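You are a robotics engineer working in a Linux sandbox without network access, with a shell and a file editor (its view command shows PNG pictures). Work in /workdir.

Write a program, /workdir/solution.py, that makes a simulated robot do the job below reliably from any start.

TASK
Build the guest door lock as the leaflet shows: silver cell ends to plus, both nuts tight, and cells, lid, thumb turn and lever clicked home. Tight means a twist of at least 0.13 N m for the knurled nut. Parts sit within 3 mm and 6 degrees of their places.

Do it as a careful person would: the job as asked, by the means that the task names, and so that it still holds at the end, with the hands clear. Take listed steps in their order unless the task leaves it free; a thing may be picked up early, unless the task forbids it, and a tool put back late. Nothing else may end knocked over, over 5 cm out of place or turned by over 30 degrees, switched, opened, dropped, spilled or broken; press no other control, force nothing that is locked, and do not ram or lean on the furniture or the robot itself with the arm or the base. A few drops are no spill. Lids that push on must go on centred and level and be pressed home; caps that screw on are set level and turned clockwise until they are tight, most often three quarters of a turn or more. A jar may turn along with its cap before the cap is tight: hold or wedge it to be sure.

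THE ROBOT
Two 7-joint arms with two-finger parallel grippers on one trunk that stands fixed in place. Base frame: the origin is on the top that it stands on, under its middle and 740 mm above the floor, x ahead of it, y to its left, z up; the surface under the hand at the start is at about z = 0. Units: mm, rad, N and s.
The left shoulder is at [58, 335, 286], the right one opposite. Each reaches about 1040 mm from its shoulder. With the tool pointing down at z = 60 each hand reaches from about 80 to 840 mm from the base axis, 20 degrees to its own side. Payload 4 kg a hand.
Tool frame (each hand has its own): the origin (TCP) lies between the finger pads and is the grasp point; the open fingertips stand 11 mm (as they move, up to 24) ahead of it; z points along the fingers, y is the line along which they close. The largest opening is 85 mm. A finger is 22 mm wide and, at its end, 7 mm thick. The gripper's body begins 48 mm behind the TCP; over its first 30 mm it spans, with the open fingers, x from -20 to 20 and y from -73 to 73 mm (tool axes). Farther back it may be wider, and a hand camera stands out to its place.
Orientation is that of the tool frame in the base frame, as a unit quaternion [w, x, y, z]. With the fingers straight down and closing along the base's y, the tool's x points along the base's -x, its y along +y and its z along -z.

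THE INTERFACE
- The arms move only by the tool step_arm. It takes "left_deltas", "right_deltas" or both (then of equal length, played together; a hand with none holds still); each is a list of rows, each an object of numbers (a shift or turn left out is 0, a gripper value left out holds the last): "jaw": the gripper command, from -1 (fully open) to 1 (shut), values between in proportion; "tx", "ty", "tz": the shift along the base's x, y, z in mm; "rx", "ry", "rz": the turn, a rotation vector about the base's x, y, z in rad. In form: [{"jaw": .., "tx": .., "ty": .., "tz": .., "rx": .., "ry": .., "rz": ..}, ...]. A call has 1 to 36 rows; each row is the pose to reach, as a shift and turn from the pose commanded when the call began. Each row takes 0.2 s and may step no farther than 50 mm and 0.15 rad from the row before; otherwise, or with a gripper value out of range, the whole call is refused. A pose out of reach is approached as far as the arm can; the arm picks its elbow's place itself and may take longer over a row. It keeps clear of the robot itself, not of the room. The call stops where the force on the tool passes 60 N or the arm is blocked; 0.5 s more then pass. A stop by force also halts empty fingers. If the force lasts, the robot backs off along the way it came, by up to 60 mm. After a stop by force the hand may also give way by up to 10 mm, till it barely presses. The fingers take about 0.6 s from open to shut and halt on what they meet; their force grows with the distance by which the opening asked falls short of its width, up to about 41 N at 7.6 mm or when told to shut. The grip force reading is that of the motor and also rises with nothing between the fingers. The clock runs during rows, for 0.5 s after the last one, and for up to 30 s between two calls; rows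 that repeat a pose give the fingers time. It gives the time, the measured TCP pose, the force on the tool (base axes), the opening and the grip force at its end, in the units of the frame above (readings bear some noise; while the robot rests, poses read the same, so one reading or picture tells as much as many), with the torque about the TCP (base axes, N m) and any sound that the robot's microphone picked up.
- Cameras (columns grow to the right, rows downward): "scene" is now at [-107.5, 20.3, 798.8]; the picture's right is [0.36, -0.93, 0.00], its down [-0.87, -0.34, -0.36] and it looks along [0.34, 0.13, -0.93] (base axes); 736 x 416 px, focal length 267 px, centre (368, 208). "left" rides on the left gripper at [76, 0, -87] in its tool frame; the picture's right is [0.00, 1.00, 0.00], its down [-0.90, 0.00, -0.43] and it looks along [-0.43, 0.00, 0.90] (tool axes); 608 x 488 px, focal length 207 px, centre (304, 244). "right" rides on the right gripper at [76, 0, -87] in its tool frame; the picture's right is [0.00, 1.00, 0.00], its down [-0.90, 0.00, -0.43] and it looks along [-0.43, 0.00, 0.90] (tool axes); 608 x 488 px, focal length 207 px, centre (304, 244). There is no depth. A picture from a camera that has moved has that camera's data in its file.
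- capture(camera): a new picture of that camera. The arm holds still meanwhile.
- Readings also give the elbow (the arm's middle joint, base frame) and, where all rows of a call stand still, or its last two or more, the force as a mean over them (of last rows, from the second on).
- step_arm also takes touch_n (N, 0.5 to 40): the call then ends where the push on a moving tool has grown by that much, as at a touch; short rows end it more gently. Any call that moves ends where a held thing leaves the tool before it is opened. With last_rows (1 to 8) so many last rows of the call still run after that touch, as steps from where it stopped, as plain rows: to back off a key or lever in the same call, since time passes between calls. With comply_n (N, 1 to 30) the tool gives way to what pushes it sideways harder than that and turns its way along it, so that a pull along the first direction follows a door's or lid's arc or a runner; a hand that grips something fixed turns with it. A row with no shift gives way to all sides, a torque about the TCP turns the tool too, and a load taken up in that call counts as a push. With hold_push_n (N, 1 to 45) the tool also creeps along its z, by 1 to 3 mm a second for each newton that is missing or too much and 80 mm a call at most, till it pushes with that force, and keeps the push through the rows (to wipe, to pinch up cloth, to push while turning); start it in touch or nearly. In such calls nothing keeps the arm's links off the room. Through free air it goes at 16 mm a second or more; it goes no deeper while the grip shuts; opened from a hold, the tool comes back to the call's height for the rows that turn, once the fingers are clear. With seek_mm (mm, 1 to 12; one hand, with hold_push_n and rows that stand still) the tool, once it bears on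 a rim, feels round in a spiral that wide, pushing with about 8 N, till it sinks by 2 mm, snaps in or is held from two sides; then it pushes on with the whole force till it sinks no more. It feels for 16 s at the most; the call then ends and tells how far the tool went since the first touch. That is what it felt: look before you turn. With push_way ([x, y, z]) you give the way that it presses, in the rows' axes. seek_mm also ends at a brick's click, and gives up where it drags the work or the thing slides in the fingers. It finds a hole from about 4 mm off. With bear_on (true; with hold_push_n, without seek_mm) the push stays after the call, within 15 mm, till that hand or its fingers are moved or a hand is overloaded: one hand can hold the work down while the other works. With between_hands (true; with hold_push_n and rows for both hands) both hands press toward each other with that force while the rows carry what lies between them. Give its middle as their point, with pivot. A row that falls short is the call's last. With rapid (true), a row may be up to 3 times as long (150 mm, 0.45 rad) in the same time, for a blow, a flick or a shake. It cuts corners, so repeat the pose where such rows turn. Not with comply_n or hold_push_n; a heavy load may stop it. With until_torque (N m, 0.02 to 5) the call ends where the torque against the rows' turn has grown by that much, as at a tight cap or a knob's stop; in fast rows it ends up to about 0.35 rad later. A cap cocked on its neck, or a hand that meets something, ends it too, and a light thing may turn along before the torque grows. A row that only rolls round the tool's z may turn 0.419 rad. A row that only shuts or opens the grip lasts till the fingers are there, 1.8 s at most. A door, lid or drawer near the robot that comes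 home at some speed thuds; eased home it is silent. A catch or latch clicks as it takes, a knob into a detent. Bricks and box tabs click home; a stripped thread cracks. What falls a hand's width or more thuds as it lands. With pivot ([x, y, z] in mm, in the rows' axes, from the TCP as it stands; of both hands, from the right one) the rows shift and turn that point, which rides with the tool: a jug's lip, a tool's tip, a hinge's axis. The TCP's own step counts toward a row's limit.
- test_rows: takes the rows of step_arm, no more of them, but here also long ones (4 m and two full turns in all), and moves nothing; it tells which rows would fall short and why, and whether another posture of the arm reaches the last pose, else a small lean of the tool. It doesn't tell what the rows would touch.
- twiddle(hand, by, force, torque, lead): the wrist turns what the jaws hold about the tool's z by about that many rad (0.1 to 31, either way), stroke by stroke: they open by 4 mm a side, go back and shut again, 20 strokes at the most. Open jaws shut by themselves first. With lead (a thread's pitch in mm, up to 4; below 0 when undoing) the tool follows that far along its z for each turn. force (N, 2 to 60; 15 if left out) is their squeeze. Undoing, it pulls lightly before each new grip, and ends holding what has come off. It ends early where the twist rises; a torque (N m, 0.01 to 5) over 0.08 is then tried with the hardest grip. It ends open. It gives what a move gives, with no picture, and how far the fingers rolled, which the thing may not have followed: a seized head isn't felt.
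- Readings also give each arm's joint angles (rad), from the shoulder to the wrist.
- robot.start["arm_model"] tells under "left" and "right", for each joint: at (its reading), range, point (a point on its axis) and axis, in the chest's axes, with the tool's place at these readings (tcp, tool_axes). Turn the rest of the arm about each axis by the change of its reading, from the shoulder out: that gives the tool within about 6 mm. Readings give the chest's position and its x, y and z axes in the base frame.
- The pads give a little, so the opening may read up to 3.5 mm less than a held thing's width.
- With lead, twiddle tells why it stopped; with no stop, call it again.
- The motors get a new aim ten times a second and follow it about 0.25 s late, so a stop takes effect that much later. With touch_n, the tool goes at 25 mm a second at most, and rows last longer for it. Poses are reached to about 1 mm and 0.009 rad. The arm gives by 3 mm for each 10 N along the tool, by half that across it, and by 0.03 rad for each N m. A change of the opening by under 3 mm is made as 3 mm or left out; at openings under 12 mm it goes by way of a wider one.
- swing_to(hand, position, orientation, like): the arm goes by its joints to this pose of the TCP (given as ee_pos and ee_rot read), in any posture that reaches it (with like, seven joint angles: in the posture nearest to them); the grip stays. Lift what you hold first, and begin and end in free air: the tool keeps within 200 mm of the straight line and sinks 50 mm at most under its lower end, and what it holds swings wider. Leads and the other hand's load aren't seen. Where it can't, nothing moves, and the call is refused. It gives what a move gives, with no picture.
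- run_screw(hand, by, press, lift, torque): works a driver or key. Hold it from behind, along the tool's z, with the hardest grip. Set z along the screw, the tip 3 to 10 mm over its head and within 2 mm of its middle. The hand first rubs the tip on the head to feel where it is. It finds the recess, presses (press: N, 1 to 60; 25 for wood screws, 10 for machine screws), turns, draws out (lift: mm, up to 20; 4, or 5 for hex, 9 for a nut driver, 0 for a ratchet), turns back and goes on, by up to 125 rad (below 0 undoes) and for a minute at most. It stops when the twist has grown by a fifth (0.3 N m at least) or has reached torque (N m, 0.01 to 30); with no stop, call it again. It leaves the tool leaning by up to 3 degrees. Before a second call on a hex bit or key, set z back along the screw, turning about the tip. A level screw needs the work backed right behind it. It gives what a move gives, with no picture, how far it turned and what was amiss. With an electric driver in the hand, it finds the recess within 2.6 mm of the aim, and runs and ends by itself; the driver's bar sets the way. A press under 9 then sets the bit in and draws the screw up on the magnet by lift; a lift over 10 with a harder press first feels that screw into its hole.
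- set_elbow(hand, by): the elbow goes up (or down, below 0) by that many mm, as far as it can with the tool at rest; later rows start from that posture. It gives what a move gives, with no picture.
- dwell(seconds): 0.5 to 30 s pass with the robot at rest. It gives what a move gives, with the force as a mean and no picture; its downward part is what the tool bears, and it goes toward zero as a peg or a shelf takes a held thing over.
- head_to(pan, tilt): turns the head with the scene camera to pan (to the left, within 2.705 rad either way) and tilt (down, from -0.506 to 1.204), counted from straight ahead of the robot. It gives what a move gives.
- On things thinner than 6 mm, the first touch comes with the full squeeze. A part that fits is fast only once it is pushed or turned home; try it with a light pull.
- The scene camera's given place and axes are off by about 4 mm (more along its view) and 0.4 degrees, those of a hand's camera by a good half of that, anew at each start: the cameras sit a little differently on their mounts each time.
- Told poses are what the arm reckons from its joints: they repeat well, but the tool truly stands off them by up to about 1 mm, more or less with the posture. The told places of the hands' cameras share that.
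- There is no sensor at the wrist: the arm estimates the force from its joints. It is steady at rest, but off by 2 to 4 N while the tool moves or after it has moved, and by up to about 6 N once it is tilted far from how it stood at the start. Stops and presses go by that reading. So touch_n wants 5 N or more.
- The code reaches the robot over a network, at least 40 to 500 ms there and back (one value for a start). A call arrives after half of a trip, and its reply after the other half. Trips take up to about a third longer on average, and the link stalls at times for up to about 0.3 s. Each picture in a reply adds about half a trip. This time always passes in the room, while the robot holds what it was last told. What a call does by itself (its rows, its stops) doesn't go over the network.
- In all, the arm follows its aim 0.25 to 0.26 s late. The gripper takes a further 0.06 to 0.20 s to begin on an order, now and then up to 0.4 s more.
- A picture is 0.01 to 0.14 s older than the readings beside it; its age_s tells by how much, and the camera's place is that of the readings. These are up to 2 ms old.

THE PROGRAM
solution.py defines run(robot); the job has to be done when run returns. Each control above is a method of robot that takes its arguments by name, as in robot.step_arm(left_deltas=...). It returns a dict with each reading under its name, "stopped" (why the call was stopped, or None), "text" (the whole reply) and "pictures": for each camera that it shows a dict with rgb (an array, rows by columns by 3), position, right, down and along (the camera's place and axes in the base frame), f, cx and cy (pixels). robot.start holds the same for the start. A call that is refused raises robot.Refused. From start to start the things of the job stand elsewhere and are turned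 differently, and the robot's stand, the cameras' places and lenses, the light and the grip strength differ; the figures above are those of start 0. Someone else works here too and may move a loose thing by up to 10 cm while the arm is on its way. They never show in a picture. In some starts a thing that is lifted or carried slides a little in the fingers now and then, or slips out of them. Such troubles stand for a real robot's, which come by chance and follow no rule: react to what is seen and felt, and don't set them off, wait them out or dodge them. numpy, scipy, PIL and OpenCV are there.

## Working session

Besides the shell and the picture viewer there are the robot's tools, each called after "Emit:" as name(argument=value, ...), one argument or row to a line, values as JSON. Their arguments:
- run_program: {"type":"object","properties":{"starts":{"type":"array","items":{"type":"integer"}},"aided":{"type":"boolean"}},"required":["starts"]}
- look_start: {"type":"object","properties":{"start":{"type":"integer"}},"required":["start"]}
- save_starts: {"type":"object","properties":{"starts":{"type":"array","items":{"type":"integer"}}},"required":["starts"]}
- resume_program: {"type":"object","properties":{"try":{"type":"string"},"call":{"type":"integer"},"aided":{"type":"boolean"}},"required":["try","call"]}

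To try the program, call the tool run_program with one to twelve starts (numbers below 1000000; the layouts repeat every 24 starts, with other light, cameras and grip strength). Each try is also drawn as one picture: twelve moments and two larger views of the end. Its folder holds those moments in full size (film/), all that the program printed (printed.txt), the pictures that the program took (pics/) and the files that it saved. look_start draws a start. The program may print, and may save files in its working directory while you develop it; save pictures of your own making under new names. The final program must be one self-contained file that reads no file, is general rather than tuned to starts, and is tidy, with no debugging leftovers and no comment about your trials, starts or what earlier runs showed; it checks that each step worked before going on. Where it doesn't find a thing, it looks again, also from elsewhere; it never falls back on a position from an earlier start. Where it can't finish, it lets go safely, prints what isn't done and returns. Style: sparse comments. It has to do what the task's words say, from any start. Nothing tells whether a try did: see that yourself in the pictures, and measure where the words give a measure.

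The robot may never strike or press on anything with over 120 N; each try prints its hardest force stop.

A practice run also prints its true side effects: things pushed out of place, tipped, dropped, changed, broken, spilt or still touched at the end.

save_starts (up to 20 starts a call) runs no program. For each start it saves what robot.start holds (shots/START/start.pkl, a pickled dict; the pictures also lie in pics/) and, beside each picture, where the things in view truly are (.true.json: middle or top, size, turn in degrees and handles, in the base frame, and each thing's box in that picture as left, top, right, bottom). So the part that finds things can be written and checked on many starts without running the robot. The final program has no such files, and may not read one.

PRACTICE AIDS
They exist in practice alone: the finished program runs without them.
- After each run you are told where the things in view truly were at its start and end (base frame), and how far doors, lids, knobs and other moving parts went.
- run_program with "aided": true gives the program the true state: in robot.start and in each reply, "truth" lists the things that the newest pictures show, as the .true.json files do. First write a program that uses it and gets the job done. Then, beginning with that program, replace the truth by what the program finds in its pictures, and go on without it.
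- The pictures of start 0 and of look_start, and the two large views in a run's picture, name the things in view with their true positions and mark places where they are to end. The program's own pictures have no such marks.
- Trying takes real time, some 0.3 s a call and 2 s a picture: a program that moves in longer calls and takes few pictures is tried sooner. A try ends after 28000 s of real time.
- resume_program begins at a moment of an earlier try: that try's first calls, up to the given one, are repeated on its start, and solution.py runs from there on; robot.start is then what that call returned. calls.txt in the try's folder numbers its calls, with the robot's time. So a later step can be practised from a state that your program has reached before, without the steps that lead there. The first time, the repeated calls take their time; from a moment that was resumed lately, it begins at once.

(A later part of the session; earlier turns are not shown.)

```bash
cd /workdir; cat src/p_job.py
```

```text
# ---------------------------------------------------------------- the job

# Where a part goes in the door's frame; how far over that it is clear of the lock, and how far when it has gone in.
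Step = namedtuple('Step', 'kind seat clear entered')
HOLDER_X, ON_CLIPS, CELL_DROP = 90.1, 6.4, 8.0
STEPS = [
    Step('cassette', shift(SPINDLE_X, 0, PLATE), 8, 2.4),
    Step('board', shift(-20.4, 0, 68), 9, 2.4),
    Step('spindle', shift(SPINDLE_X, 0, 44), 38, 6),
    Step('tailpiece', shift(TAILPIECE_X, 0, 44), 24, 6),
    Step('holder', shift(HOLDER_X, 0, PLATE), 8, 2.2),
    *[Step('cell', shift(HOLDER_X + 2.5 + x, y, PLATE + 3.8), 15, CELL_DROP + 0.4)
      for x in (-27.2, 27.2) for y in (11, -11)],
    Step('cover', shift(-63.1, 0, TOP), 58, 3),
    *[Step('nut', shift(x, 0, COVER_TOP), 13, 7) for x in STUD_XS],
    Step('lid', shift(92, 0, TOP), 31, 3),
    Step('thumb turn', shift(TAILPIECE_X, 0, COVER_TOP), 18, 6),
    Step('lever', shift(SPINDLE_X, 0, COVER_TOP), 32, 8),
]
# How parts sit on their seats before they are clicked or screwed home.
NOT_HOME = {'cell': shift(z=ON_CLIPS), 'nut': shift(z=5), 'lever': shift(z=1) @ turn(x=-0.07)}
CLICKING = ('cell', 'lid', 'thumb turn', 'lever')
POCKETED = ('cassette', 'board', 'holder', 'cover')
ATTEMPTS = 14
NUT_TORQUE, NUT_GRIP = 0.2, 27.0
RINGS = [apply(turn(z=2 * pi * k / count), radius * X) for radius, count in ((1.3, 6), (2.6, 9)) for k in range(count)]


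class Handler(Lookout):
    """Takes parts up, passes them on and lays them down."""

    def approach(self, part, way):
        """Brings the fingers down to a part, unless a last picture shows that things lie otherwise. Tells which."""
        arm, part.pose = way.arm, way.part
        self.go_over(arm, way.tool)
        above = raised(way.tool, max(part.skin[:, 2].max() + 30, 80) - tips(way.tool, 85)[2, 3])
        while above[2, 3] < TRAVEL_Z - 20 and self.crowding(above, 85) > 1:
            above = raised(above, 20)
        unstopped(arm.move(self.vantage(arm, above, part), opening=85, rest=2))
        if not self.confirm(part, arm.look()):
            return False
        tool = part.pose @ way.grip.tool
        if self.crowding(tool, way.opening, part) == np.inf:
            return False
        unstopped(arm.move(raised(tool, above[2, 3] - tool[2, 3]), opening=way.opening, rest=3))
        arm.move(tool, step=5, touch_n=9)
        if arm.tool[2, 3] - tool[2, 3] > 1.5:
            arm.move(tool, step=3, touch_n=9)
        trace('  at', untwist(inv(tool) @ arm.tool))  # dbg
        if arm.tool[2, 3] - tool[2, 3] > 2.5:
            raise Lost(part, 'the fingers met something')
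        return True

    def vantage(self, arm, above, part):
        """A pose near that one from which the camera sees the part, even behind the door."""
        def fault(tool):
            hidden = 1 - self.shown(arm, tool, part.skin[::5])
            return min(9, arm.posture(aloft(tool), tool)[1] / 5 + self.crowding(tool, 85)) + 10 * hidden

        if self.shown(arm, above, part.skin[::5]) > 0.8:
            return above
        back = -unit(above[:3, 0] * [1, 1, 0])
        return min((shift(*step * back + rise * UP) @ above for step in (0, 40, 80, 120) for rise in (0, 40)), key=fault)

    def grasp(self, part, way):
        arm, grip = way.arm, way.grip
        arm.set_jaws(0)
        if not max(2, grip.width - 4.5) < arm.opening < grip.width + 2.5:
            trace('  width', arm.opening, grip.width)  # dbg
            arm.set_jaws(way.opening)
            raise Lost(part, 'the fingers missed it')
        off = untwist(inv(arm.tool) @ part.pose @ grip.tool) * [1, 0, 1, 0, 1, 0]
        arm.load, arm.hold = part, twist(off) @ inv(grip.tool)

    def drag(self, part, first, last):
        arm, step = first.arm, shift(*(last.tool - first.tool)[:3, 3])
        arm.rows([arm.tool] * 3 + line(arm.tool, [step @ arm.tool], 4), hold_push_n=10)
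        unstopped(arm.move(raised(arm.tool, 30), step=10))
        part.pose = step @ part.pose
        self.drags += 1

    def check_hold(self, arm, view):
        """Finds where the load sits between the fingers. Tells how far that is from where it was taken to be."""
        part, hand = arm.load, view.hand.pose
        part.pose, frame = hand @ arm.hold, tips(hand, arm.opening) @ shift(z=-5)
        frame = frame @ turn(y=np.arctan2(-frame[2, 0], -frame[2, 2]))
        sideways = 6 * (part.kind in (*POCKETED, 'lid', 'lever'))
        support = refit(part, [view], self.things(part), frame, (0.9, 0.4, 0.6), (0.01, 0.006, 0.01),
                        (sideways, 0, 10, 0, 0.08, 0), np.linspace(-0.48, 0.48, 7))
        change = untwist(inv(frame) @ part.pose @ inv(hand @ arm.hold) @ frame)
        trace('  in hand', change * [1, 1, 1, 57, 57, 57], part.dbg, SPY.off(part))  # dbg
        if support < 0.25:
            raise Trouble('it does not sit in the fingers as it should')
        arm.hold = inv(hand) @ part.pose
        return norm(change * [1, 1, 1, 30, 30, 0])

    def hand_over(self, part, first, air, second):
        giver, taker = first.arm, second.arm
        self.carry(giver, air @ inv(giver.hold))
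        self.check_hold(giver, giver.look())
        second = second._replace(opening=min(85, second.grip.width + 20))
        back = part.pose @ second.grip.tool @ shift(z=-70)
        taker.swing(back, taker.joints_for(back))
        unstopped(taker.move(back @ shift(z=30), opening=second.opening, rest=3))
        view = taker.look()
        sweep(part, [view], [], view.pose @ shift(*apply(inv(view.pose), part.middle)), (7, 7, 0, 0, 0, 0.08))
        fit([part], [view], [], [play(part, shift(*part.middle), 2.0, 0.03)])
        trace('  seen by taker', edge_support(part, [view], []), untwist(inv(air) @ part.pose), SPY.off(part))  # dbg
        tool = part.pose @ second.grip.tool
        try:
            unstopped(taker.move(tool @ shift(z=-35), step=10))
            taker.move(tool, step=4, touch_n=9)
            if norm((taker.tool - tool)[:3, 3]) > 4:
                raise Trouble('the other hand did not get to it')
            self.grasp(part, second)
        except Trouble:
            taker.move(back, step=10)
            raise
        giver.load = None
        giver.set_jaws(min(85, first.grip.width + 20))
        unstopped(giver.move(giver.tool @ shift(z=-90), step=20))

    def lay_down(self, way, rest):
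        """Lets go of the load on the bench. Tells whether it surely lies as planned."""
        arm, part, tool = way.arm, way.arm.load, way.part @ inv(way.arm.hold)
        self.carry(arm, raised(tool, 25))
        arm.move(tool, step=3, touch_n=7)
        arm.let_go(way.opening)
        part.pose = rest
        return angle_between(way.part, rest) < 0.15

    def put_aside(self, arm):
        """Sets the load down on a free spot."""
        part = arm.load
        arm.move(raised(arm.tool, 60), step=5, touch_n=20)
        places = lay_downs(self, part, [(0, arm, Grip(inv(arm.hold), arm.opening + 1, 0))])
        if not places:
            raise NoWay('there is no place to put it down')
        self.lay_down(*min(places, key=lambda place: place[0] + norm(place[1].joints - arm.joints))[1:])
        return part


class Job(Handler):
    def plan(self, step):
        """The next part, and how best to move it: direct to its seat, by a handover, or first by a detour or a drag."""
        grips, cell, nut, plans = GRIPS[step.kind], step.kind == 'cell', step.kind == 'nut', []
        seat = raised(self.door.pose @ step.seat, CELL_DROP * cell)
        for part in self.hunt(step.kind):
            source = Station(self, part, part.pose, (14, 7))
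            target = Station(self, part, seat, (4 if cell else 5,), 0.1 if nut else 0.9, wind_back=nut)
            cost, ways = min(best_ways(self.arms, grips, source, target), default=(np.inf, None))
            plans.append((cost - 4 * (part.middle[2] > TOP), 'direct', ways, source, target))
        for *_, source, target in plans[:] if min(plan[0] for plan in plans) > 7 else []:
            if not best_ways(self.arms, grips, source, limit=12):
                cost, ways = plan_drag(self, source.part)
                plans.append((max(cost, 0) + 20 + 15 * self.drags, 'drag', ways, source, target))
            if source.part.shape.radius > 24:
                cost, ways = plan_handover(self.arms, grips, source, target)
                plans.append((cost + 3, 'handover', ways, source, target))
            cost, ways = plan_detour(self, grips, source, target, min(plan[0] for plan in plans) - 2)
            plans.append((cost + 2, 'detour', ways, source, target))
        cost, how, ways, source, _ = min(plans, key=lambda plan: (plan[2] is None, plan[0]))
        if ways is None:
            self.bad_tools.clear()
            raise Lost(source.part, 'there is no way to take it')
        trace('plan', step.kind, how, ways[0].arm.side, '%.1f' % cost, 'lean %.2f %.2f' % (lean(ways[0].tool), lean(ways[-1].tool)), ways[0].opening, ways[0].tool[:3, 3], ways[-1].tool[:3, 3], SPY.off(source.part))  # dbg
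        return source.part, how, ways

    @contextlib.contextmanager
    def trying(self, way):
        """A way that leads to trouble is not chosen again, unless the part merely got lost."""
        try:
            yield
        except Trouble as trouble:
            if not isinstance(trouble, Lost) or 'fingers' in str(trouble):
                self.bad_tools.append((way.arm, way.tool))
            raise

    def attempt(self, step):
        """Tells whether the part is now fitted."""
        part, how, ways = self.plan(step)
        first, last = ways[0], ways[-1]
        with self.trying(first):
            if not self.approach(part, first):
                return False
            if how == 'drag':
                self.drag(part, *ways)
                self.look_for(part)
                return False
            self.grasp(part, first)
        with self.trying(last):
            if how == 'detour':
                if not self.lay_down(last, ways[1]):
                    self.look_for(part)
                return False
            if how == 'handover':
                self.hand_over(part, *ways)
            arm, seat = last.arm, raised(last.part, -CELL_DROP * (part.kind == 'cell'))
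            try:
                self.carry(arm, raised(seat, step.clear + 10) @ inv(arm.hold))
                fast = self.insert(step, arm, seat)
                arm.let_go(last.opening)
            except Lost:
                fast = False  # What slips out over its seat may well fall into it.
                if norm((part.pose - seat)[:2, 3]) > 30:
                    raise
            if not (fast or self.secure(part, arm, seat)):
                raise Lost(part, 'it does not sit right')
        part.pose = seat
        self.loose.remove(part)
        self.fitted.append(part)
        return True

    def sight(self, arm):
        """A picture over the door. The hand's pose in it is put right by the door."""
        view = arm.look()
        fit([self.door], [view], self.things(self.door), [play(view.hand, view.hand.pose, 1.0, 0.002)])
        return view

    def line_up(self, step, arm, seat):
        """Brings the load just over its seat. Returns the tool's pose that seats it."""
        for _ in range(3):
            view = self.sight(arm)
            change = self.check_hold(arm, view)
            tool = arm.tool @ inv(view.hand.pose) @ seat @ inv(arm.hold)
            if self.crowding(raised(tool, step.entered + 1), arm.opening, arm.load) == np.inf:
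                raise Trouble('it has slid too far in the fingers')
            if change < 3:
                break
            unstopped(arm.move(raised(tool, step.clear + 10), step=10, rest=2))
        past_cover = shift(*2 * (step.kind == 'lid') * self.door.pose[:3, 0])
        arm.reach(past_cover @ raised(tool, step.clear), 5)
        if step.kind == 'lid':
            arm.move(past_cover @ raised(tool, 16), raised(tool, 12), step=3, touch_n=8)
        return tool

    def insert(self, step, arm, seat):
        """Puts the load into its seat. Tells whether it has clicked home or is screwed tight."""
        for _ in range(2):
            tool = self.line_up(step, arm, seat)
            arm.heard = ''
            height = self.feel_in(step, arm, tool)
            if height < step.entered + 1.2 and norm((arm.tool - tool)[:2, 3]) < 5:
                if step.kind != 'nut':
                    return arm.clicked and height < 3
                if height > 2 and self.tighten(arm.load, arm, seat, height):
                    return True
            trace('  again')  # dbg
            arm.move(raised(arm.tool, tool[2, 3] + step.clear + 10 - arm.tool[2, 3]), step=5, touch_n=20, rest=2)
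        raise Trouble('it does not go in')

    def feel_in(self, step, arm, tool):
        """Lowers the load, and feels round where it may bear on a rim. Tells how far over its seat it ends."""
        if step.kind == 'cell':
            releases = [raised(tool, height) for height in np.linspace(ON_CLIPS, CELL_DROP, 5)]
            arm.move(next((t for t in releases if self.crowding(t, 18, arm.load) < np.inf), releases[-1]), step=3, touch_n=7)
            trace('  cell', arm.tool[:3, 3] - tool[:3, 3])  # dbg
            return arm.tool[2, 3] - tool[2, 3]
        height = arm.lower(tool, 7)
        heights = [height]  # dbg
        if step.kind in POCKETED:
            arm.seek()
        height = arm.lower(tool, 12)
        for aside in RINGS:
            heights.append(height)  # dbg
            if height < step.entered:
                break
            arm.move(raised(arm.tool, 3), shift(*aside) @ raised(tool, height + 3), step=3)
            height = arm.lower(tool, 10)
        trace('  heights', np.array(heights), (arm.tool - tool)[:2, 3], arm.read('contact_force'))  # dbg
        return height

    def tighten(self, nut, arm, seat, height):
        """Screws down a nut that sits that far over its seat. If it binds early or does not catch, it is taken off."""
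        tool = flat(*seat[:3, 3] + (height + NUT_GRIP) * UP, yaw_of(arm.tool @ DOWN)) @ DOWN
        regrip = not arm.load or lean(arm.tool) > 0.04 or norm((tool - arm.tool)[:3, 3]) > 3.5
        arm.load = None
        if regrip:
            arm.set_jaws(30)
            unstopped(arm.move(raised(tool, arm.tool[2, 3] - tool[2, 3]), rest=2))
            arm.reach(tool, 6)
        stopped, turned = arm.screw(60, NUT_TORQUE)
        trace('  nut', regrip, stopped, turned)  # dbg
        if 'torque asked for' in stopped and turned / (2 * pi) * NUT_PITCH > height - 2.5:
            return True
        if arm.opening > 10:
            arm.screw(-60, 3 * NUT_TORQUE)
        if not 10 < arm.opening < 21:
            arm.let_go(30)
            raise Lost(nut, 'the nut did not go on')
        arm.load, arm.hold = nut, inv(tool) @ raised(seat, height)
        return False

    def inspect(self, part, arm, seat):
        """Fits a part that was left at its seat to two pictures. Returns its twist from the seat."""
        clear = max(135, apply(seat, part.shape.high)[2] + 30)
        above = raised(arm.tool, clear - tips(arm.tool, 85)[2, 3])
        unstopped(arm.move(above, step=20))
        asides = [shift(*step * above[:3, axis] * [1, 1, 0]) @ above for axis, step in ((0, -70), (1, 60), (1, -60))]
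        views = []
        for tool in above, min(asides, key=lambda tool: min(99, arm.posture(tool)[1]) // 1.5):
            unstopped(arm.move(tool, step=25, opening=85, rest=3))
            views.append(self.sight(arm))
        part.pose, centre = seat @ NOT_HOME.get(part.kind, np.eye(4)), shift(*part.shape.middle)
        support = refit(part, views, self.things(part), shift(*part.middle), (2, 2, 0.5 if part.kind in PINS else 1.5),
                        0.04, (9, 9, ((seat - part.pose)[2, 3], 7), 0, 0, 0.09 * (part.shape.radius > 40)))
        off = untwist(inv(seat @ centre) @ part.pose @ centre)
        trace('  seated', off * [1, 1, 1, 57, 57, 57], 'support %.2f' % support, SPY.off(Thing(part.kind, seat)))  # dbg
        if support < 0.27:
            raise Lost(part, 'it is not at its seat')
        return off * [1, 1, 1, part.kind != 'cell', 1, part.kind != 'nut']

    def poke(self, part, arm, seat):
        """Pushes a part home with the shut fingertips. Tells whether it clicked."""
        points = apply(arm.tool, gripper(0.0).skin)
        tip = points[points[:, 2] < points[:, 2].min() + 1].mean(0)
        tool = shift(*apply(seat, part.shape.high * UP) - tip) @ arm.tool
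        unstopped(arm.move(raised(tool, arm.tool[2, 3] - tool[2, 3]), opening=0, rest=3))
        arm.reach(raised(tool, 14), 15)
        arm.heard = ''
        clicked = arm.click(tool)
        unstopped(arm.move(raised(arm.tool, 20), step=10))
        return clicked

    def secure(self, part, arm, seat):
        """Checks a part that was left at its seat, and clicks or screws it home where that is still to do."""
        off = self.inspect(part, arm, seat)
        if part.kind not in (*CLICKING, 'nut'):
            return norm(off[:2]) < 2.8 and off[2] < 3 and norm(off[3:]) < radians(5.5)
        if norm(off[:2]) > 3.5 or norm(off[3:]) > 0.15:
            return False
        if part.kind in CLICKING:
            return self.poke(part, arm, seat)
        if self.tighten(part, arm, seat, np.clip(off[2], 0, 5.5)):
            arm.let_go(30)
        return not arm.load

    def do(self, step):
        self.bad_tools, self.drags, lost = [], 0, None
        for _ in range(ATTEMPTS):
            try:
                self.recover(lost)
                lost = None
                if self.attempt(step):
                    return
            except Gone:
                raise
            except Trouble as trouble:
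                print(f'{step.kind}: {trouble}')
                lost = getattr(trouble, 'part', lost)
        raise Trouble(f'the {step.kind} could not be fitted')

    def recover(self, lost):
        """Empties the hands, and looks for what is lost."""
        for arm in self.arms:
            if arm.load:
                lost = self.put_aside(arm)
        if lost:
            self.look_for(lost)

    def stand_clear(self):
        for arm in sorted(self.arms, key=lambda arm: arm.parked):
            for _ in range(3):
                with contextlib.suppress(Trouble):
                    if arm.load:
                        self.put_aside(arm)
                    arm.park()


def run(robot):
    job = Job(robot)
    globals()['JOB'] = job  # dbg
    try:
        job.survey()
        for step in STEPS:
            globals()['TAG'] = step.kind  # dbg
            job.do(step)
        print('The lock is built.')
    except Trouble as trouble:
        print(f'Stopped: {trouble}. Not fitted:', ', '.join(step.kind for step in STEPS[len(job.fitted):]))
    finally:
        job.stand_clear()
```

```bash
cd /workdir; cat src/c_models.py src/k_bench.py; cat dev/nutev.py
```

```text
# ---------------------------------------------------------------- the kit
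# Each thing's origin lies under its middle. The door's x runs towards the cells, its y towards its label.

STUFFS = ['table', 'door', 'wood', 'brass', 'green', 'blue', 'red', 'steel', 'grey', 'black', 'white']
LETTERS = (70, 25)
WORK_AREA = (350, 600)
TOP, PLATE, COVER_TOP = 60.0, 64.0, 86.0
SPINDLE_X, TAILPIECE_X, STUD_XS = -101.4, -57.4, (-140.5, 15.6)
SIGNS = (-1, 1)
SHAPES = {
    'door': Shape([
        box(185, (-60, 70), (16, TOP), 'door'),
        box(151.4, 24, (TOP, PLATE), 'steel'),
        box((91.7, 148.3), (41.7, 58.3), on(TOP), 'white'),
        *[box((s * 132, s * 168), (-80, 90), (0, 16), 'wood', trust=0) for s in SIGNS],
        box((-113, -89), (-68, -60), (30, 46), 'brass', trust=0),
        box((SPINDLE_X - 24, SPINDLE_X + 24), 24, (PLATE, 68), 'steel', trust=0),
        *[box((48, 138), (s * 22.5, s * 24), (PLATE, 67.5), 'steel', trust=0) for s in SIGNS],
        *[post(x, y, 3.45, (PLATE, 68), 'brass') for x, y in ((-36.4, 14), (-36.4, -14), (-4.4, 7), (-4.4, -14))],
        *[post(x, y, 1.5, (68, 73), 'brass', 0) for x, y in ((-36.4, -14), (-4.4, 7))],
        *[post(x, 0, 3.9, (PLATE, 83.3), 'steel') for x in STUD_XS],
        *[post(x, 0, 2.3, (83.3, 95), 'steel', 0.3) for x in STUD_XS],
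    ]),
    'cassette': Shape([
        box(20, 20, (0, 12), 'grey'),
        post(0, 0, 13, (12, 14), 'brass'),
        box(5.7, 5.7, on(14), 'black', trust=0.2),
    ]),
    'board': Shape([
        box(22, 21, (0, 1.5), 'green'),
        box(8.9, 9.8, (1.5, 12.6), 'steel'),
        box((-6, 11.6), (14.4, 18.8), (1.5, 5), 'white'),
        *[box((x - 3, x + 3), (y - 2.5, y + 2.5), (1.5, 2.6), 'black', trust=0.7)
          for x, y in ((-17, 10), (-17, 0), (0, -16), (15, -8))],
    ]),
    'block': Shape([box(75, 20, (0, 26), 'wood')]),
    'spindle': Shape([box(4, 4, (0, 70), 'steel')]),
    'tailpiece': Shape([box(3, 3, (0, 56), 'brass')]),
    'holder': Shape([
        box((-53.5, 58.5), 22, (0, 2.4), 'black'),
        *[box((2.5 + s * 54.2, 2.5 + s * 56), 22, (2.4, 13.6), 'black') for s in SIGNS],
        *[box((-51.7, 56.7), (s * 19.8, s * 22), (2.4, 11.4), 'black') for s in SIGNS],
        box((1.5, 3.5), 19.8, (2.4, 13.4), 'black', trust=0.5),
        box((-51.7, 56.7), 3, (2.4, 10.2), 'black', trust=0.5),
        box((-58.5, -53.5), 6, (0, 6.5), 'red'),
    ]),
    'cell': Shape([
        box((-25, 12), 7, (0, 14), 'blue', 0),
        box((12, 25), 7, (0, 14), 'steel', 0),
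    ]),
    'cover': Shape([
        *hood(91.5, 28, 26, -1, 'brass'),
        *[post(x, 0, radius, on(26), 'black') for x, radius in ((-76.7, 2.7), (-38.4, 6.9), (5.6, 5.4), (79.3, 2.9))],
    ]),
    'nut': Shape([
        post(0, 0, 8.6, (0, 12.1), 'steel'),
        post(0, 0, 7.6, (12.1, 13.3), 'steel', 0.3),
    ], spacing=0.8),
    'lid': Shape(hood(62.7, 27.8, 26, 1, 'grey')),
    'thumb turn': Shape([
        post(0, 0, 11.8, (0, 6), 'brass'),
        box(17, 6.1, (6, 20.8), 'brass'),
        box(15.8, 4.8, (20.8, 22), 'brass', trust=0.3),
    ]),
    'lever': Shape([
        post(0, 0, 12.9, (0, 44.6), 'brass'),
        box(9.2, (5, 113), (35, 42.4), 'brass'),
        box(6.3, (5, 115), (32.2, 44.7), 'brass'),
    ]),
    'rest': Shape([box(66.5, 20, (0, 8.5), 'wood')]),
    'prop': Shape([box(6.5, 12, (0, 31.5), 'wood'), box((-109.5, -103.5), 3, (0, 11.5), 'steel')]),
}
FOLDS = {'cassette': 4, 'spindle': 4, 'tailpiece': 4, 'nut': 12, 'thumb turn': 2, 'block': 2, 'rest': 2}
# Which of its own directions a thing can have up as it lies. The first is how it is laid out.
X, Y, Z = np.eye(3)
RESTS = {
    'cassette': [Z, -Z, X], 'board': [Z, -Z], 'spindle': [X, Z], 'tailpiece': [X, Z], 'holder': [Z, -Z, Y, -Y],
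    'cell': [Z], 'cover': [Z, -Z, Y, -Y], 'nut': [Z, -Z, X], 'lid': [Z, -Z, Y, -Y],
    'thumb turn': [Z, -Z, Y - 0.38 * Z, X], 'lever': [X - Y / 31, -X - Y / 31, -Z, Z - 0.315 * Y],
    'block': [Z], 'rest': [Z], 'prop': [],
}
KIT = [*RESTS, 'cell', 'cell', 'cell', 'nut', 'rest']
PINS = ('spindle', 'tailpiece')
PRINTED = {'lid': 26, 'holder': 2.4}  # the heights of faces with print on them
# Things that stand in or on another, and where.
STANDS = {'spindle': ('block', shift(-50, 0, 6)), 'tailpiece': ('block', shift(z=6)), 'prop': ('rest', shift(60, 0, 8.5))}


def alike(kind):
    """The turns that leave a thing looking the same."""
    count = FOLDS.get(kind, 1)
    turns = [turn(z=2 * pi * k / count) for k in range(count)]
    if kind in PINS:
        turns += [shift(z=SHAPES[kind].high[2]) @ turn(x=pi) @ same for same in turns]
    return turns


def lying(kind, up):
    """The pose of a thing that lies on z = 0 with its middle over the origin."""
    shape = SHAPES[kind]
    pose = tilted(up).T @ shift(*-shape.middle)
    return raised(pose, -apply(pose, shape.skin)[:, 2].min())


def tipped(kind, ups):
    """Which of its directions a thing has up once it has tipped over, for each that it has up when let go."""
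    points = SHAPES[kind].skin - SHAPES[kind].balance
    for _ in range(70):
        low = points[(ups @ points.T).argmin(-1)]
        ups = unit(ups + 0.03 * unit(low - (low * ups).sum(-1, keepdims=True) * ups))
    rests = np.array([same[:3, :3] @ unit(up) for up in RESTS[kind] for same in alike(kind)])
    return rests[(ups @ rests.T).argmax(-1)]


def settled(kind, pose, up):
    """The pose on the bench that a thing falls into, to end with that direction of its own up."""
    centre = apply(pose, SHAPES[kind].middle)
    pose = shift(*centre) @ tilted(pose[:3, :3] @ up).T @ shift(*-centre) @ pose
    return raised(pose, -apply(pose, SHAPES[kind].skin)[:, 2].min())

# ---------------------------------------------------------------- the bench

CORNER, CELL, CELLS = np.array([-150.0, -1100.0]), 5.0, (210, 400)
TALLEST = 340.0
GROUND = np.dstack([np.dstack(np.indices(CELLS)) * CELL + CORNER + CELL / 2, np.zeros(CELLS)])


def cells_of(points):
    return tuple(np.clip((points[:, :2] - CORNER) / CELL, 0, np.array(CELLS) - 1).astype(int).T)


def tips(tool, opening):
    return tool @ shift(z=tip_reach(opening))


class Bench:
    """What stands where, and the ways between it."""

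    def __init__(self, robot):
        self.robot, self.reading = robot, robot.start
        self.arms = [Arm(self, side) for side in ('left', 'right')]
        self.body = Thing('body', np.eye(4), Shape(
            [post(*arm.shoulder[:2], 52, (0, 350), 'white') for arm in self.arms]
            + [post(0, 0, 56, (0, 120), 'grey'), box((-60, 60), 32, (0, 400), 'grey')]))
        self.door, self.fitted, self.loose = None, [], []
        self.missing = [Thing(kind, None) for kind in KIT]
        self.clutter = np.zeros(CELLS)  # how deep a place lies within things that are not of the kit
        self.fixtures = np.zeros(CELLS, bool)  # where the large ones of these stand
        self.bad_tools, self.drags = [], 0

    @property
    def middle(self):
        return self.door.pose[:3, 3] if self.door else np.array([300.0, 0, 0])

    def things(self, *but):
        return [t for t in [self.door] + self.fitted + self.loose if t and t not in but]

    def other(self, arm):
        return self.arms[arm is self.arms[0]]

    def shunned(self, arm, tool):
        return any(arm is a and norm(tool[:3, 3] - t[:3, 3]) < 12 and angle_between(tool, t) < 0.2
                   for a, t in self.bad_tools)

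    def crowding(self, tool, opening, *but):
        """How near the hand comes to things at this pose, as a cost."""
        points = apply(tool, gripper(round(opening, 1)).skin)
        gaps = np.array([t.gap(points, 8) for t in self.things(*but) if norm(t.middle - tool[:3, 3]) < 400] + [8])
        body = self.body.gap(points, 30)
        if gaps.min() < 0.7 or points[:, 2].min() < 1 or body < 6:
            return np.inf
        return 2 * ((1 - gaps / 8) ** 2).sum() + 2 * (1 - body / 30) + self.buried(points) / 8

    def buried(self, points):
        """How far the points lie under a safe height over the clutter."""
        depth = self.clutter[cells_of(points)]
        return (np.minimum(2 * depth + 50, TALLEST) - points[:, 2])[depth > 0].max(initial=0)

    def over_fixtures(self, tool):
        return self.fixtures[cells_of(apply(tool, gripper(85.0).skin))].any()

    def relief(self, *but):
        """A map of the heights of everything on the bench."""
        heights = np.minimum(2 * self.clutter + 20 * (self.clutter > 0), TALLEST)
        for thing in self.things(*but):
            points = thing.skin
            np.maximum.at(heights, cells_of(points), points[:, 2])
        return maximum_filter(heights, 3)

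    def free_spots(self, part):
        """Clear places on the bench, near the part and in easy reach."""
        points = GROUND.reshape(-1, 3)
        free = (self.relief(part) == 0) & (self.body.shape.distance(points) > 40).reshape(CELLS)
        room = distance_transform_edt(free).ravel() * CELL
        stretch = np.maximum(np.abs(cdist(points[:, :2], [arm.shoulder[:2] for arm in self.arms]) - 440) - 150, 0)
        merit = np.minimum(room, part.shape.radius + 60) - 0.1 * norm(points - part.middle, axis=1)
        merit -= 0.4 * np.maximum(150 - points[:, 0], 0) + 1000 * (room < part.shape.radius / 2 + 12)
        spots = []
        for far in [stretch.min(1)] * 3 + [stretch.max(1)] * 3:
            spots.append(points[(merit - far).argmax(), :2])
            merit[norm(points[:, :2] - spots[-1], axis=1) < 100] = -np.inf
        return spots

    def has_room(self, part, pose):
        points = apply(pose, part.shape.skin)
        return not self.clutter[cells_of(points)].any() and all(t.gap(points) > 12 for t in self.things(part))

    def go_over(self, arm, tool):
        """Brings the empty hand to the travel height over a pose."""
        self.other(arm).park()
        joints = arm.joints_for(aloft(tool), tool)
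        arm.rise()
        if np.abs(joints - arm.joints).max() < 0.25:
            return unstopped(arm.move(aloft(tool)))
        path = [arm.chain(q)[1] for q in np.linspace(arm.joints, joints, 12)[1:-1]]
        if any(self.buried(apply(pose, gripper(85.0).skin)) or self.over_fixtures(pose) for pose in path):
            arm.park()
        arm.swing(aloft(tool), joints)

    def carry(self, arm, goal):
        """Takes the load to a pose, low over what lies on the way. It is turned half way there."""
        self.other(arm).park()
        if lean(arm.tool) + lean(goal) > 1.3:
            return self.carry_high(arm, goal)
        first, last = arm.joints, arm.joints_for(goal)
        route = lambda a, b, count: [arm.chain(q)[1] for q in np.linspace(a, b, count)]
        path = route(first, last, 20)
        spin = sum(rotvec(inv(a) @ b)[2] for a, b in zip(path, path[1:])) * arm.signs[6]
        before, after = (first + last) / 2, (first + last) / 2
        if abs(spin) > 0.35:
            before[6], after[6] = np.clip(before[6] + np.array([-spin, spin]) / 2, -2.9, 2.9)
        count = len(line(path[0], path[1:], 2.0, np.inf)) // 20 + 2
        path = route(first, before, count) + route(before, after, 15) + route(after, last, count)
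        heights = maximum_filter(self.relief(arm.load), 7).clip(28)
        points = np.vstack([gripper(round(arm.opening)).skin[::3], apply(arm.hold, arm.load.shape.skin)])
        needs = []
        for pose in path:
            world = apply(pose, points)
            needs.append(min(300, pose[2, 3] + 12 + (heights[cells_of(world)] - world[:, 2]).max()))
        needs = np.r_[max(needs[0], arm.tool[2, 3] + 20), needs[1:count], max(needs[count:-count]), needs[-count:]]
        needs[-1] = max(needs[-1], goal[2, 3])
        rows = np.arange(len(needs))
        levels = (maximum_filter(needs, 3) - 14 * np.abs(rows - rows[:, None])).max(1)
        there, on_from = ([raised(pose, z - pose[2, 3]) for pose, z in zip(path[part], levels[part])]
                          for part in (slice(count), slice(-count, None)))
        up = raised(arm.tool, levels[0] - arm.tool[2, 3])
        poses = line(arm.tool, [up], 12) + line(up, there[1:], 45)
        if after[6] != before[6]:
            unstopped(arm.rows(poses))
            arm.roll(after[6] - before[6])
            poses = []
        poses += line(poses[-1] if poses else arm.tool, on_from[1:], 45) + line(on_from[-1], [goal], 15)
        unstopped(arm.rows(poses + [goal] * 2))

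    def carry_high(self, arm, goal):
        """For a hand that leans far: in rows, the elbow would swing out."""
        unstopped(arm.move(aloft(raised(arm.tool, 20)), step=15))
        arm.swing(aloft(goal), arm.joints_for(aloft(goal), goal))
        unstopped(arm.move(goal, step=15, rest=2))

    def look_from(self, arm, tool):
        self.go_over(arm, tool)
        unstopped(arm.move(tool, rest=2, opening=85))
        return arm.look()

    def shown(self, arm, tool, points):
        """The share of the points that the hand's camera would see from that pose."""
        camera = tool @ arm.camera.pose
        local, eye = apply(inv(camera), points), camera[:3, 3]
        seen = (np.abs(local[:, :2]) < local[:, 2:] * [1.25, 1.0]).all(1)
        for thing in [self.body, self.door, Thing('hand', tool, gripper(85.0)), *self.fitted]:
            seen[thing.cast(eye, unit(points - eye), norm(local, axis=1) - 3)[0]] = False
        return seen.mean()

    def viewpoint(self, arms, x, y, z, yaws, points=None, back=40):
        """The easiest arm and tool pose over that spot for a picture, of the points if there are any."""
        best = np.inf, None, None
        for (rank, yaw), arm in itertools.product(enumerate(yaws), arms):
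            tool = flat(x, y, z, yaw) @ DOWN @ shift(x=-back)
            cost = arm.posture(aloft(tool), tool)[1] + 0.4 * rank + norm(tool[:2, 3] - arm.shoulder[:2]) / 500
            if cost < best[0] and not self.over_fixtures(tool) and (points is None or self.shown(arm, tool, points) > 0.7):
                cost += 3 * self.crowding(tool, 85.0)
                best = min(best, (cost, arm, tool), key=lambda entry: entry[0])
        return best[1:]
from det import *
import det,time,multiprocessing as mp
CASES,LOGS=pickle.load(open('/tmp/nutset.pkl','rb')); det._D.update(LOGS)
def setup(i):
    run,kind,ks,T=CASES[i]; b,v=state(run,ks[-1])
    for t in [t for t in b.loose if t.kind=='nut']: b.loose.remove(t); b.missing.append(t)
    return b,b.canvases(b.get(*ks)),np.array(T['centre'],float)
def tiltof(t): return np.degrees(np.arccos(np.clip(t.pose[2,2],-1,1)))
def one(i):
    run,kind,ks,T=CASES[i]; b,C,X0=setup(i); Lookout.log.clear()
    r=b.sightings('nut',C,b.ground(X0,120),False); F=Lookout.log[-1][2]
    good=lambda t: norm((t.middle-X0)*[1,1,.7])<3.5 and abs(tiltof(t)-T['tilt'])<35
    g=max([q for q,t,_ in F if good(t)],default=-1); near=max([q for q,t,_ in F if not good(t) and norm(t.middle-X0)<18],default=-1); far=max([q for q,t,_ in F if norm(t.middle-X0)>=18],default=-1)
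    return g,near,far
def evaluate(show=True):
    t0=time.time()
    with mp.Pool(2) as p: R=np.array(p.map(one,range(len(CASES)),1))
    for i,(g,n,f) in enumerate(R):
        if show and (g<max(n,f)+0.02 or g<0.72 or f>0.5): print(i,CASES[i][0][-3:],CASES[i][1],CASES[i][3]['centre'],CASES[i][3]['tilt'],'good %.2f near %.2f far %.2f'%(g,n,f))
    for kind in('pair','four','one'):
        r=R[[c[1]==kind for c in CASES]]; print(kind,len(r),'right',(r[:,0]>r[:,1:].max(1)).sum(),'>0.7',(r[:,0]>0.7).sum(),'far>0.5',(r[:,2]>0.5).sum(),'margin %.3f'%np.clip(r[:,0]-r[:,1],-.2,.2).mean())
    print('%.0f s'%(time.time()-t0)); return R
```

```bash
cd /workdir; sed -n 66,100p src/m_search.py; cat src/b_shape.py src/c2_grip.py
```

```text
        options = [turned(thing, 2 * pi * k / count) for k in range(count)]
        scores = np.array([self.match(t, canvases, thing) for t in options])
        if thing.kind == 'lid':
            scores += [3 * lettering(t, [canvas.view for canvas in canvases]) for t in options]
        if thing.kind == 'holder':
            scores += [red_tab(t, canvases) for t in options]
        thing.margin = np.diff(np.sort(scores)[-2:])[0]  # dbg
        scores[0] += 0.003
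        thing.pose = options[scores.argmax()].pose
        return scores.argmax() > 0

    def examine(self, thing, canvases, give=0.0):
        """Fits a lying thing to the pictures that show most of it. Its height may be off by give."""
        def fitted(pose):
            thing.pose = pose
            fit([thing], views, others, [play(thing, frame, (5, 5, 0.2 + give), (tilt, tilt, 0.2))], (4, 3, 2, 1.5))
            return self.match(thing, canvases), thing.pose

        canvases = best_of(thing, canvases)
        views, others = [canvas.view for canvas in canvases], self.things(thing)
        first, frame, tilt = thing.pose, shift(*thing.middle), give / thing.shape.radius
        span = max(8, thing.shape.radius / 6)
        poses = sweep(thing, views, others, frame, (span, span, 0, 0, 0, min(0.2, span / thing.shape.radius)))[:3]
        merits = [colour_match(Thing(thing.kind, pose), canvases) - 0.05 * rank for rank, pose in enumerate(poses)]
        thing.pose = max(fitted(first), fitted(poses[np.argmax(merits)]), key=lambda pair: pair[0])[1]
        if self.orient(thing, canvases) or give:
            fitted(thing.pose)
        if thing.kind == 'cell':
            thing.pose = turned(thing, -np.arctan2(*thing.pose[2, 1:3]), X).pose
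        thing.pose = raised(thing.pose, max(0, -0.5 - thing.skin[:, 2].min()))
        return self.match(thing, canvases)

    def floor_under(self, points):
        """The heights of what lies under the points."""
        eye = points.mean(0) + 1e6 * UP

# ---------------------------------------------------------------- shapes

# A box, or with an axis a cylinder. Its edges count in a fit with the weight "trust".
Solid = namedtuple('Solid', 'lo hi stuff axis trust')


def from_to(span):
    """A span is (from, to) or a half width."""
    return span if np.ndim(span) else (-span, span)


def box(x, y, z, stuff, axis=None, trust=1.0):
    spans = np.array([from_to(span) for span in (x, y, z)], float)
    return Solid(spans.min(1), spans.max(1), stuff, axis, trust)


def post(x, y, radius, z, stuff, trust=1.0):
    return box((x - radius, x + radius), (y - radius, y + radius), z, stuff, 2, trust)


def hood(x, y, z, end, stuff):
    """A thin shell that is open below and at one end."""
    return [box(x, y, (z - 2, z), stuff), box((end * (x - 2), end * x), y, (0, z - 2), stuff),
            *[box((end * (x - 2), -end * x), (s * (y - 2), s * y), (0, z - 2), stuff) for s in SIGNS]]


def on(z):
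    """The span of a mark on a face at height z."""
    return z, z + 0.05


class Shape:
    def __init__(self, solids, spacing=1.5):
        self.solids = solids
        self.spacing = spacing
        self.lo = np.array([s.lo for s in solids])
        self.hi = np.array([s.hi for s in solids])
        self.stuff = np.array([STUFFS.index(s.stuff) for s in solids])
        self.bulky = (self.hi - self.lo).min(1) > 0.1
        self.low, self.high = self.lo.min(0), self.hi.max(0)
        self.middle, self.radius = (self.low + self.high) / 2, norm(self.high - self.low) / 2
        self.balance = np.average((self.lo + self.hi) / 2, 0, (self.hi - self.lo).prod(1))

    def cast(self, eye, rays):
        """For unit rays from the eye: how far they go, and the solid and face they meet."""
        best, met = np.full(len(rays), np.inf), np.zeros(len(rays), int)
        faces = np.zeros(len(rays), int)
        rays = np.where(np.abs(rays) < 1e-9, 1e-9, rays)
        for i, s in enumerate(self.solids):
            a, b = (s.lo - eye) / rays, (s.hi - eye) / rays
            enter, leave = np.minimum(a, b), np.maximum(a, b).min(1)
            face, enter = enter.argmax(1), enter.max(1)
            if s.axis is not None:
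                across = [k for k in range(3) if k != s.axis]
                start, way = (eye - (s.lo + s.hi) / 2)[across], rays[:, across]
                radius = (s.hi - s.lo)[across].mean() / 2 - 0.01
                a, b = (way ** 2).sum(1), way @ start
                gap = b * b - a * (start @ start - radius ** 2)
                root = np.sqrt(np.maximum(gap, 0))
                face = np.where((-b - root) / a > enter, 3, face)
                enter = np.maximum(enter, (-b - root) / a)
                leave = np.where(gap > 0, np.minimum(leave, (root - b) / a), -np.inf)
            hit = (enter < leave) & (enter > 0) & (enter < best)
            best[hit], met[hit], faces[hit] = enter[hit], i, face[hit]
        return best, met, faces

    def edges(self, eye):
        """Points on the edges and outlines, with their directions, solids and edge numbers."""
        found = []
        for i, s in enumerate(self.solids):
            if not s.trust:
                continue
            size, unit = s.hi - s.lo, np.eye(3)
            ends = [(1,) if size[k] < 0.1 else (0, 1) for k in range(3)]
            lines = []
            if s.axis is None:
                for k in range(3):
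                    u, v = (k + 1) % 3, (k + 2) % 3
                    lines += [(k, a * unit[u] + b * unit[v]) for a in ends[u] for b in ends[v]]
            else:
                k, u, v = s.axis, (s.axis + 1) % 3, (s.axis + 2) % 3
                angles = np.linspace(0, 2 * pi, max(12, int(pi * size[u] / self.spacing)), False)
                cos, sin = np.cos(angles)[:, None], np.sin(angles)[:, None]
                ring = (1 + cos) / 2 * unit[u] + (1 + sin) / 2 * unit[v]
                found += [(s.lo + (ring + a * unit[k]) * size, cos * unit[v] - sin * unit[u], i)
                          for a in ends[k]]
                off = eye - (s.lo + s.hi) / 2
                spread = np.arccos(min(1.0, size[u] / 2 / (np.hypot(off[u], off[v]) + 1e-9)))
                for a in np.arctan2(off[v], off[u]) + np.array([-spread, spread]):
                    lines.append((k, (1 + np.cos(a)) / 2 * unit[u] + (1 + np.sin(a)) / 2 * unit[v]))
            for k, corner in lines:
                if size[k] > 2.5:
                    count = int(np.clip(size[k] / self.spacing, 2, 50))
                    along = np.linspace(1, size[k] - 1, count)[:, None] * unit[k]
                    found.append((s.lo + corner * size + along, np.tile(unit[k], (count, 1)), i))
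        counts = [len(f[0]) for f in found]
        return (np.vstack([f[0] for f in found]), np.vstack([f[1] for f in found]),
                np.repeat([f[2] for f in found], counts), np.repeat(np.arange(len(found)), counts))

    def skin(self):
        """Points on the surface, closer together on small solids."""
        found = []
        for s in itertools.compress(self.solids, self.bulky):
            half = (s.hi - s.lo) / 2
            spacing = np.clip(np.median(half) / 2.2, 3, 10)
            grid = np.meshgrid(*[np.linspace(-1, 1, int(2 * h / spacing) + 2) for h in half])
            points = np.stack(grid, -1).reshape(-1, 3)
            points = points[np.abs(points).max(1) == 1]
            if s.axis is not None:
                across = [k for k in range(3) if k != s.axis]
                points[:, across] /= np.maximum(norm(points[:, across], axis=1), 1)[:, None]
            found.append(s.lo + (1 + points) * half)
        points = np.vstack(found)
        return points[self.distance(points) > -0.3]

    def distance(self, points):
        """How far the points are from the shape; below 0 inside it."""
        best = np.full(len(points), np.inf)
        for s in itertools.compress(self.solids, self.bulky):
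            off, half = np.abs(points - (s.lo + s.hi) / 2), (s.hi - s.lo) / 2
            if s.axis is None:
                out = off - half
            else:
                u, v = (s.axis + 1) % 3, (s.axis + 2) % 3
                out = np.c_[np.hypot(off[:, u], off[:, v]) - half[u], off[:, s.axis] - half[s.axis]]
            best = np.minimum(best, norm(np.maximum(out, 0), axis=1) + np.minimum(out.max(1), 0))
        return best


class Thing:
    def __init__(self, kind, pose, shape=None):
        self.kind, self.pose, self.shape = kind, pose, shape or SHAPES[kind]

    @property
    def middle(self):
        return apply(self.pose, self.shape.middle)

    @property
    def skin(self):
        return apply(self.pose, self.shape.skin)

    def cast(self, eye, rays, limits):
        """The rays that meet the thing within their limits, how far they go, and the stuff and face they meet."""
        off, back = self.middle - eye, inv(self.pose)
        near = np.flatnonzero(off @ off - (rays @ off) ** 2 < self.shape.radius ** 2)
        if not len(near):
            return near, near, near, near
        far, met, face = self.shape.cast(apply(back, eye), rays[near] @ back[:3, :3].T)
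        hit = far < limits[near]
        return near[hit], far[hit], self.shape.stuff[met[hit]], face[hit]

    def gap(self, points, enough=15.0):
        """The least distance from the points, as far as it is under enough."""
        local = apply(inv(self.pose), points)
        local = local[((local > self.shape.low - enough) & (local < self.shape.high + enough)).all(1)]
        return min(enough, self.shape.distance(local).min()) if len(local) else enough


def tip_reach(opening):
    """How far the fingertips stand ahead of the TCP."""
    return float(np.interp(opening, [0, 8, 21, 42, 64, 85], [24.4, 24.7, 24.5, 22.6, 18.3, 11.2]))


@functools.cache
def gripper(opening):
    half, tip = opening / 2, tip_reach(opening)
    solids = [box(20, 42, (-103, -48), 'black', trust=0),
              box((-55, -20), 18, (-125, -85), 'black', trust=0),
              box((60, 99), 18, (-135, -88), 'black', trust=0),
              box((-45, 85), 50, (-178, -133), 'white', trust=0),
              post(0, 0, 40, (-135, -100), 'black', 0),
              post(0, 0, 46, (-310, -178), 'white', 0)]
    for s in SIGNS:
        solids += [box(11, (s * half, s * (half + 6.7)), (tip - 37.5, tip), 'black'),
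                   box(9, (s * (half + 6), s * (half + 13)), (tip - 40, tip - 6), 'black', trust=0),
                   box(14.5, (s * (half + 1), s * (half + 20)), (tip - 50, tip - 36), 'black', trust=0),
                   box(14.5, (s * (half + 10), s * (half + 35)), (tip - 62, tip - 44), 'black', trust=0),
                   box(19.5, (s * (half / 2 + 1), s * (half / 2 + 47)), (-62, tip - 56), 'black', trust=0),
                   box(19.5, (s * 10, s * 72), (-90, -55), 'black', trust=0)]
    return Shape(solids)
```

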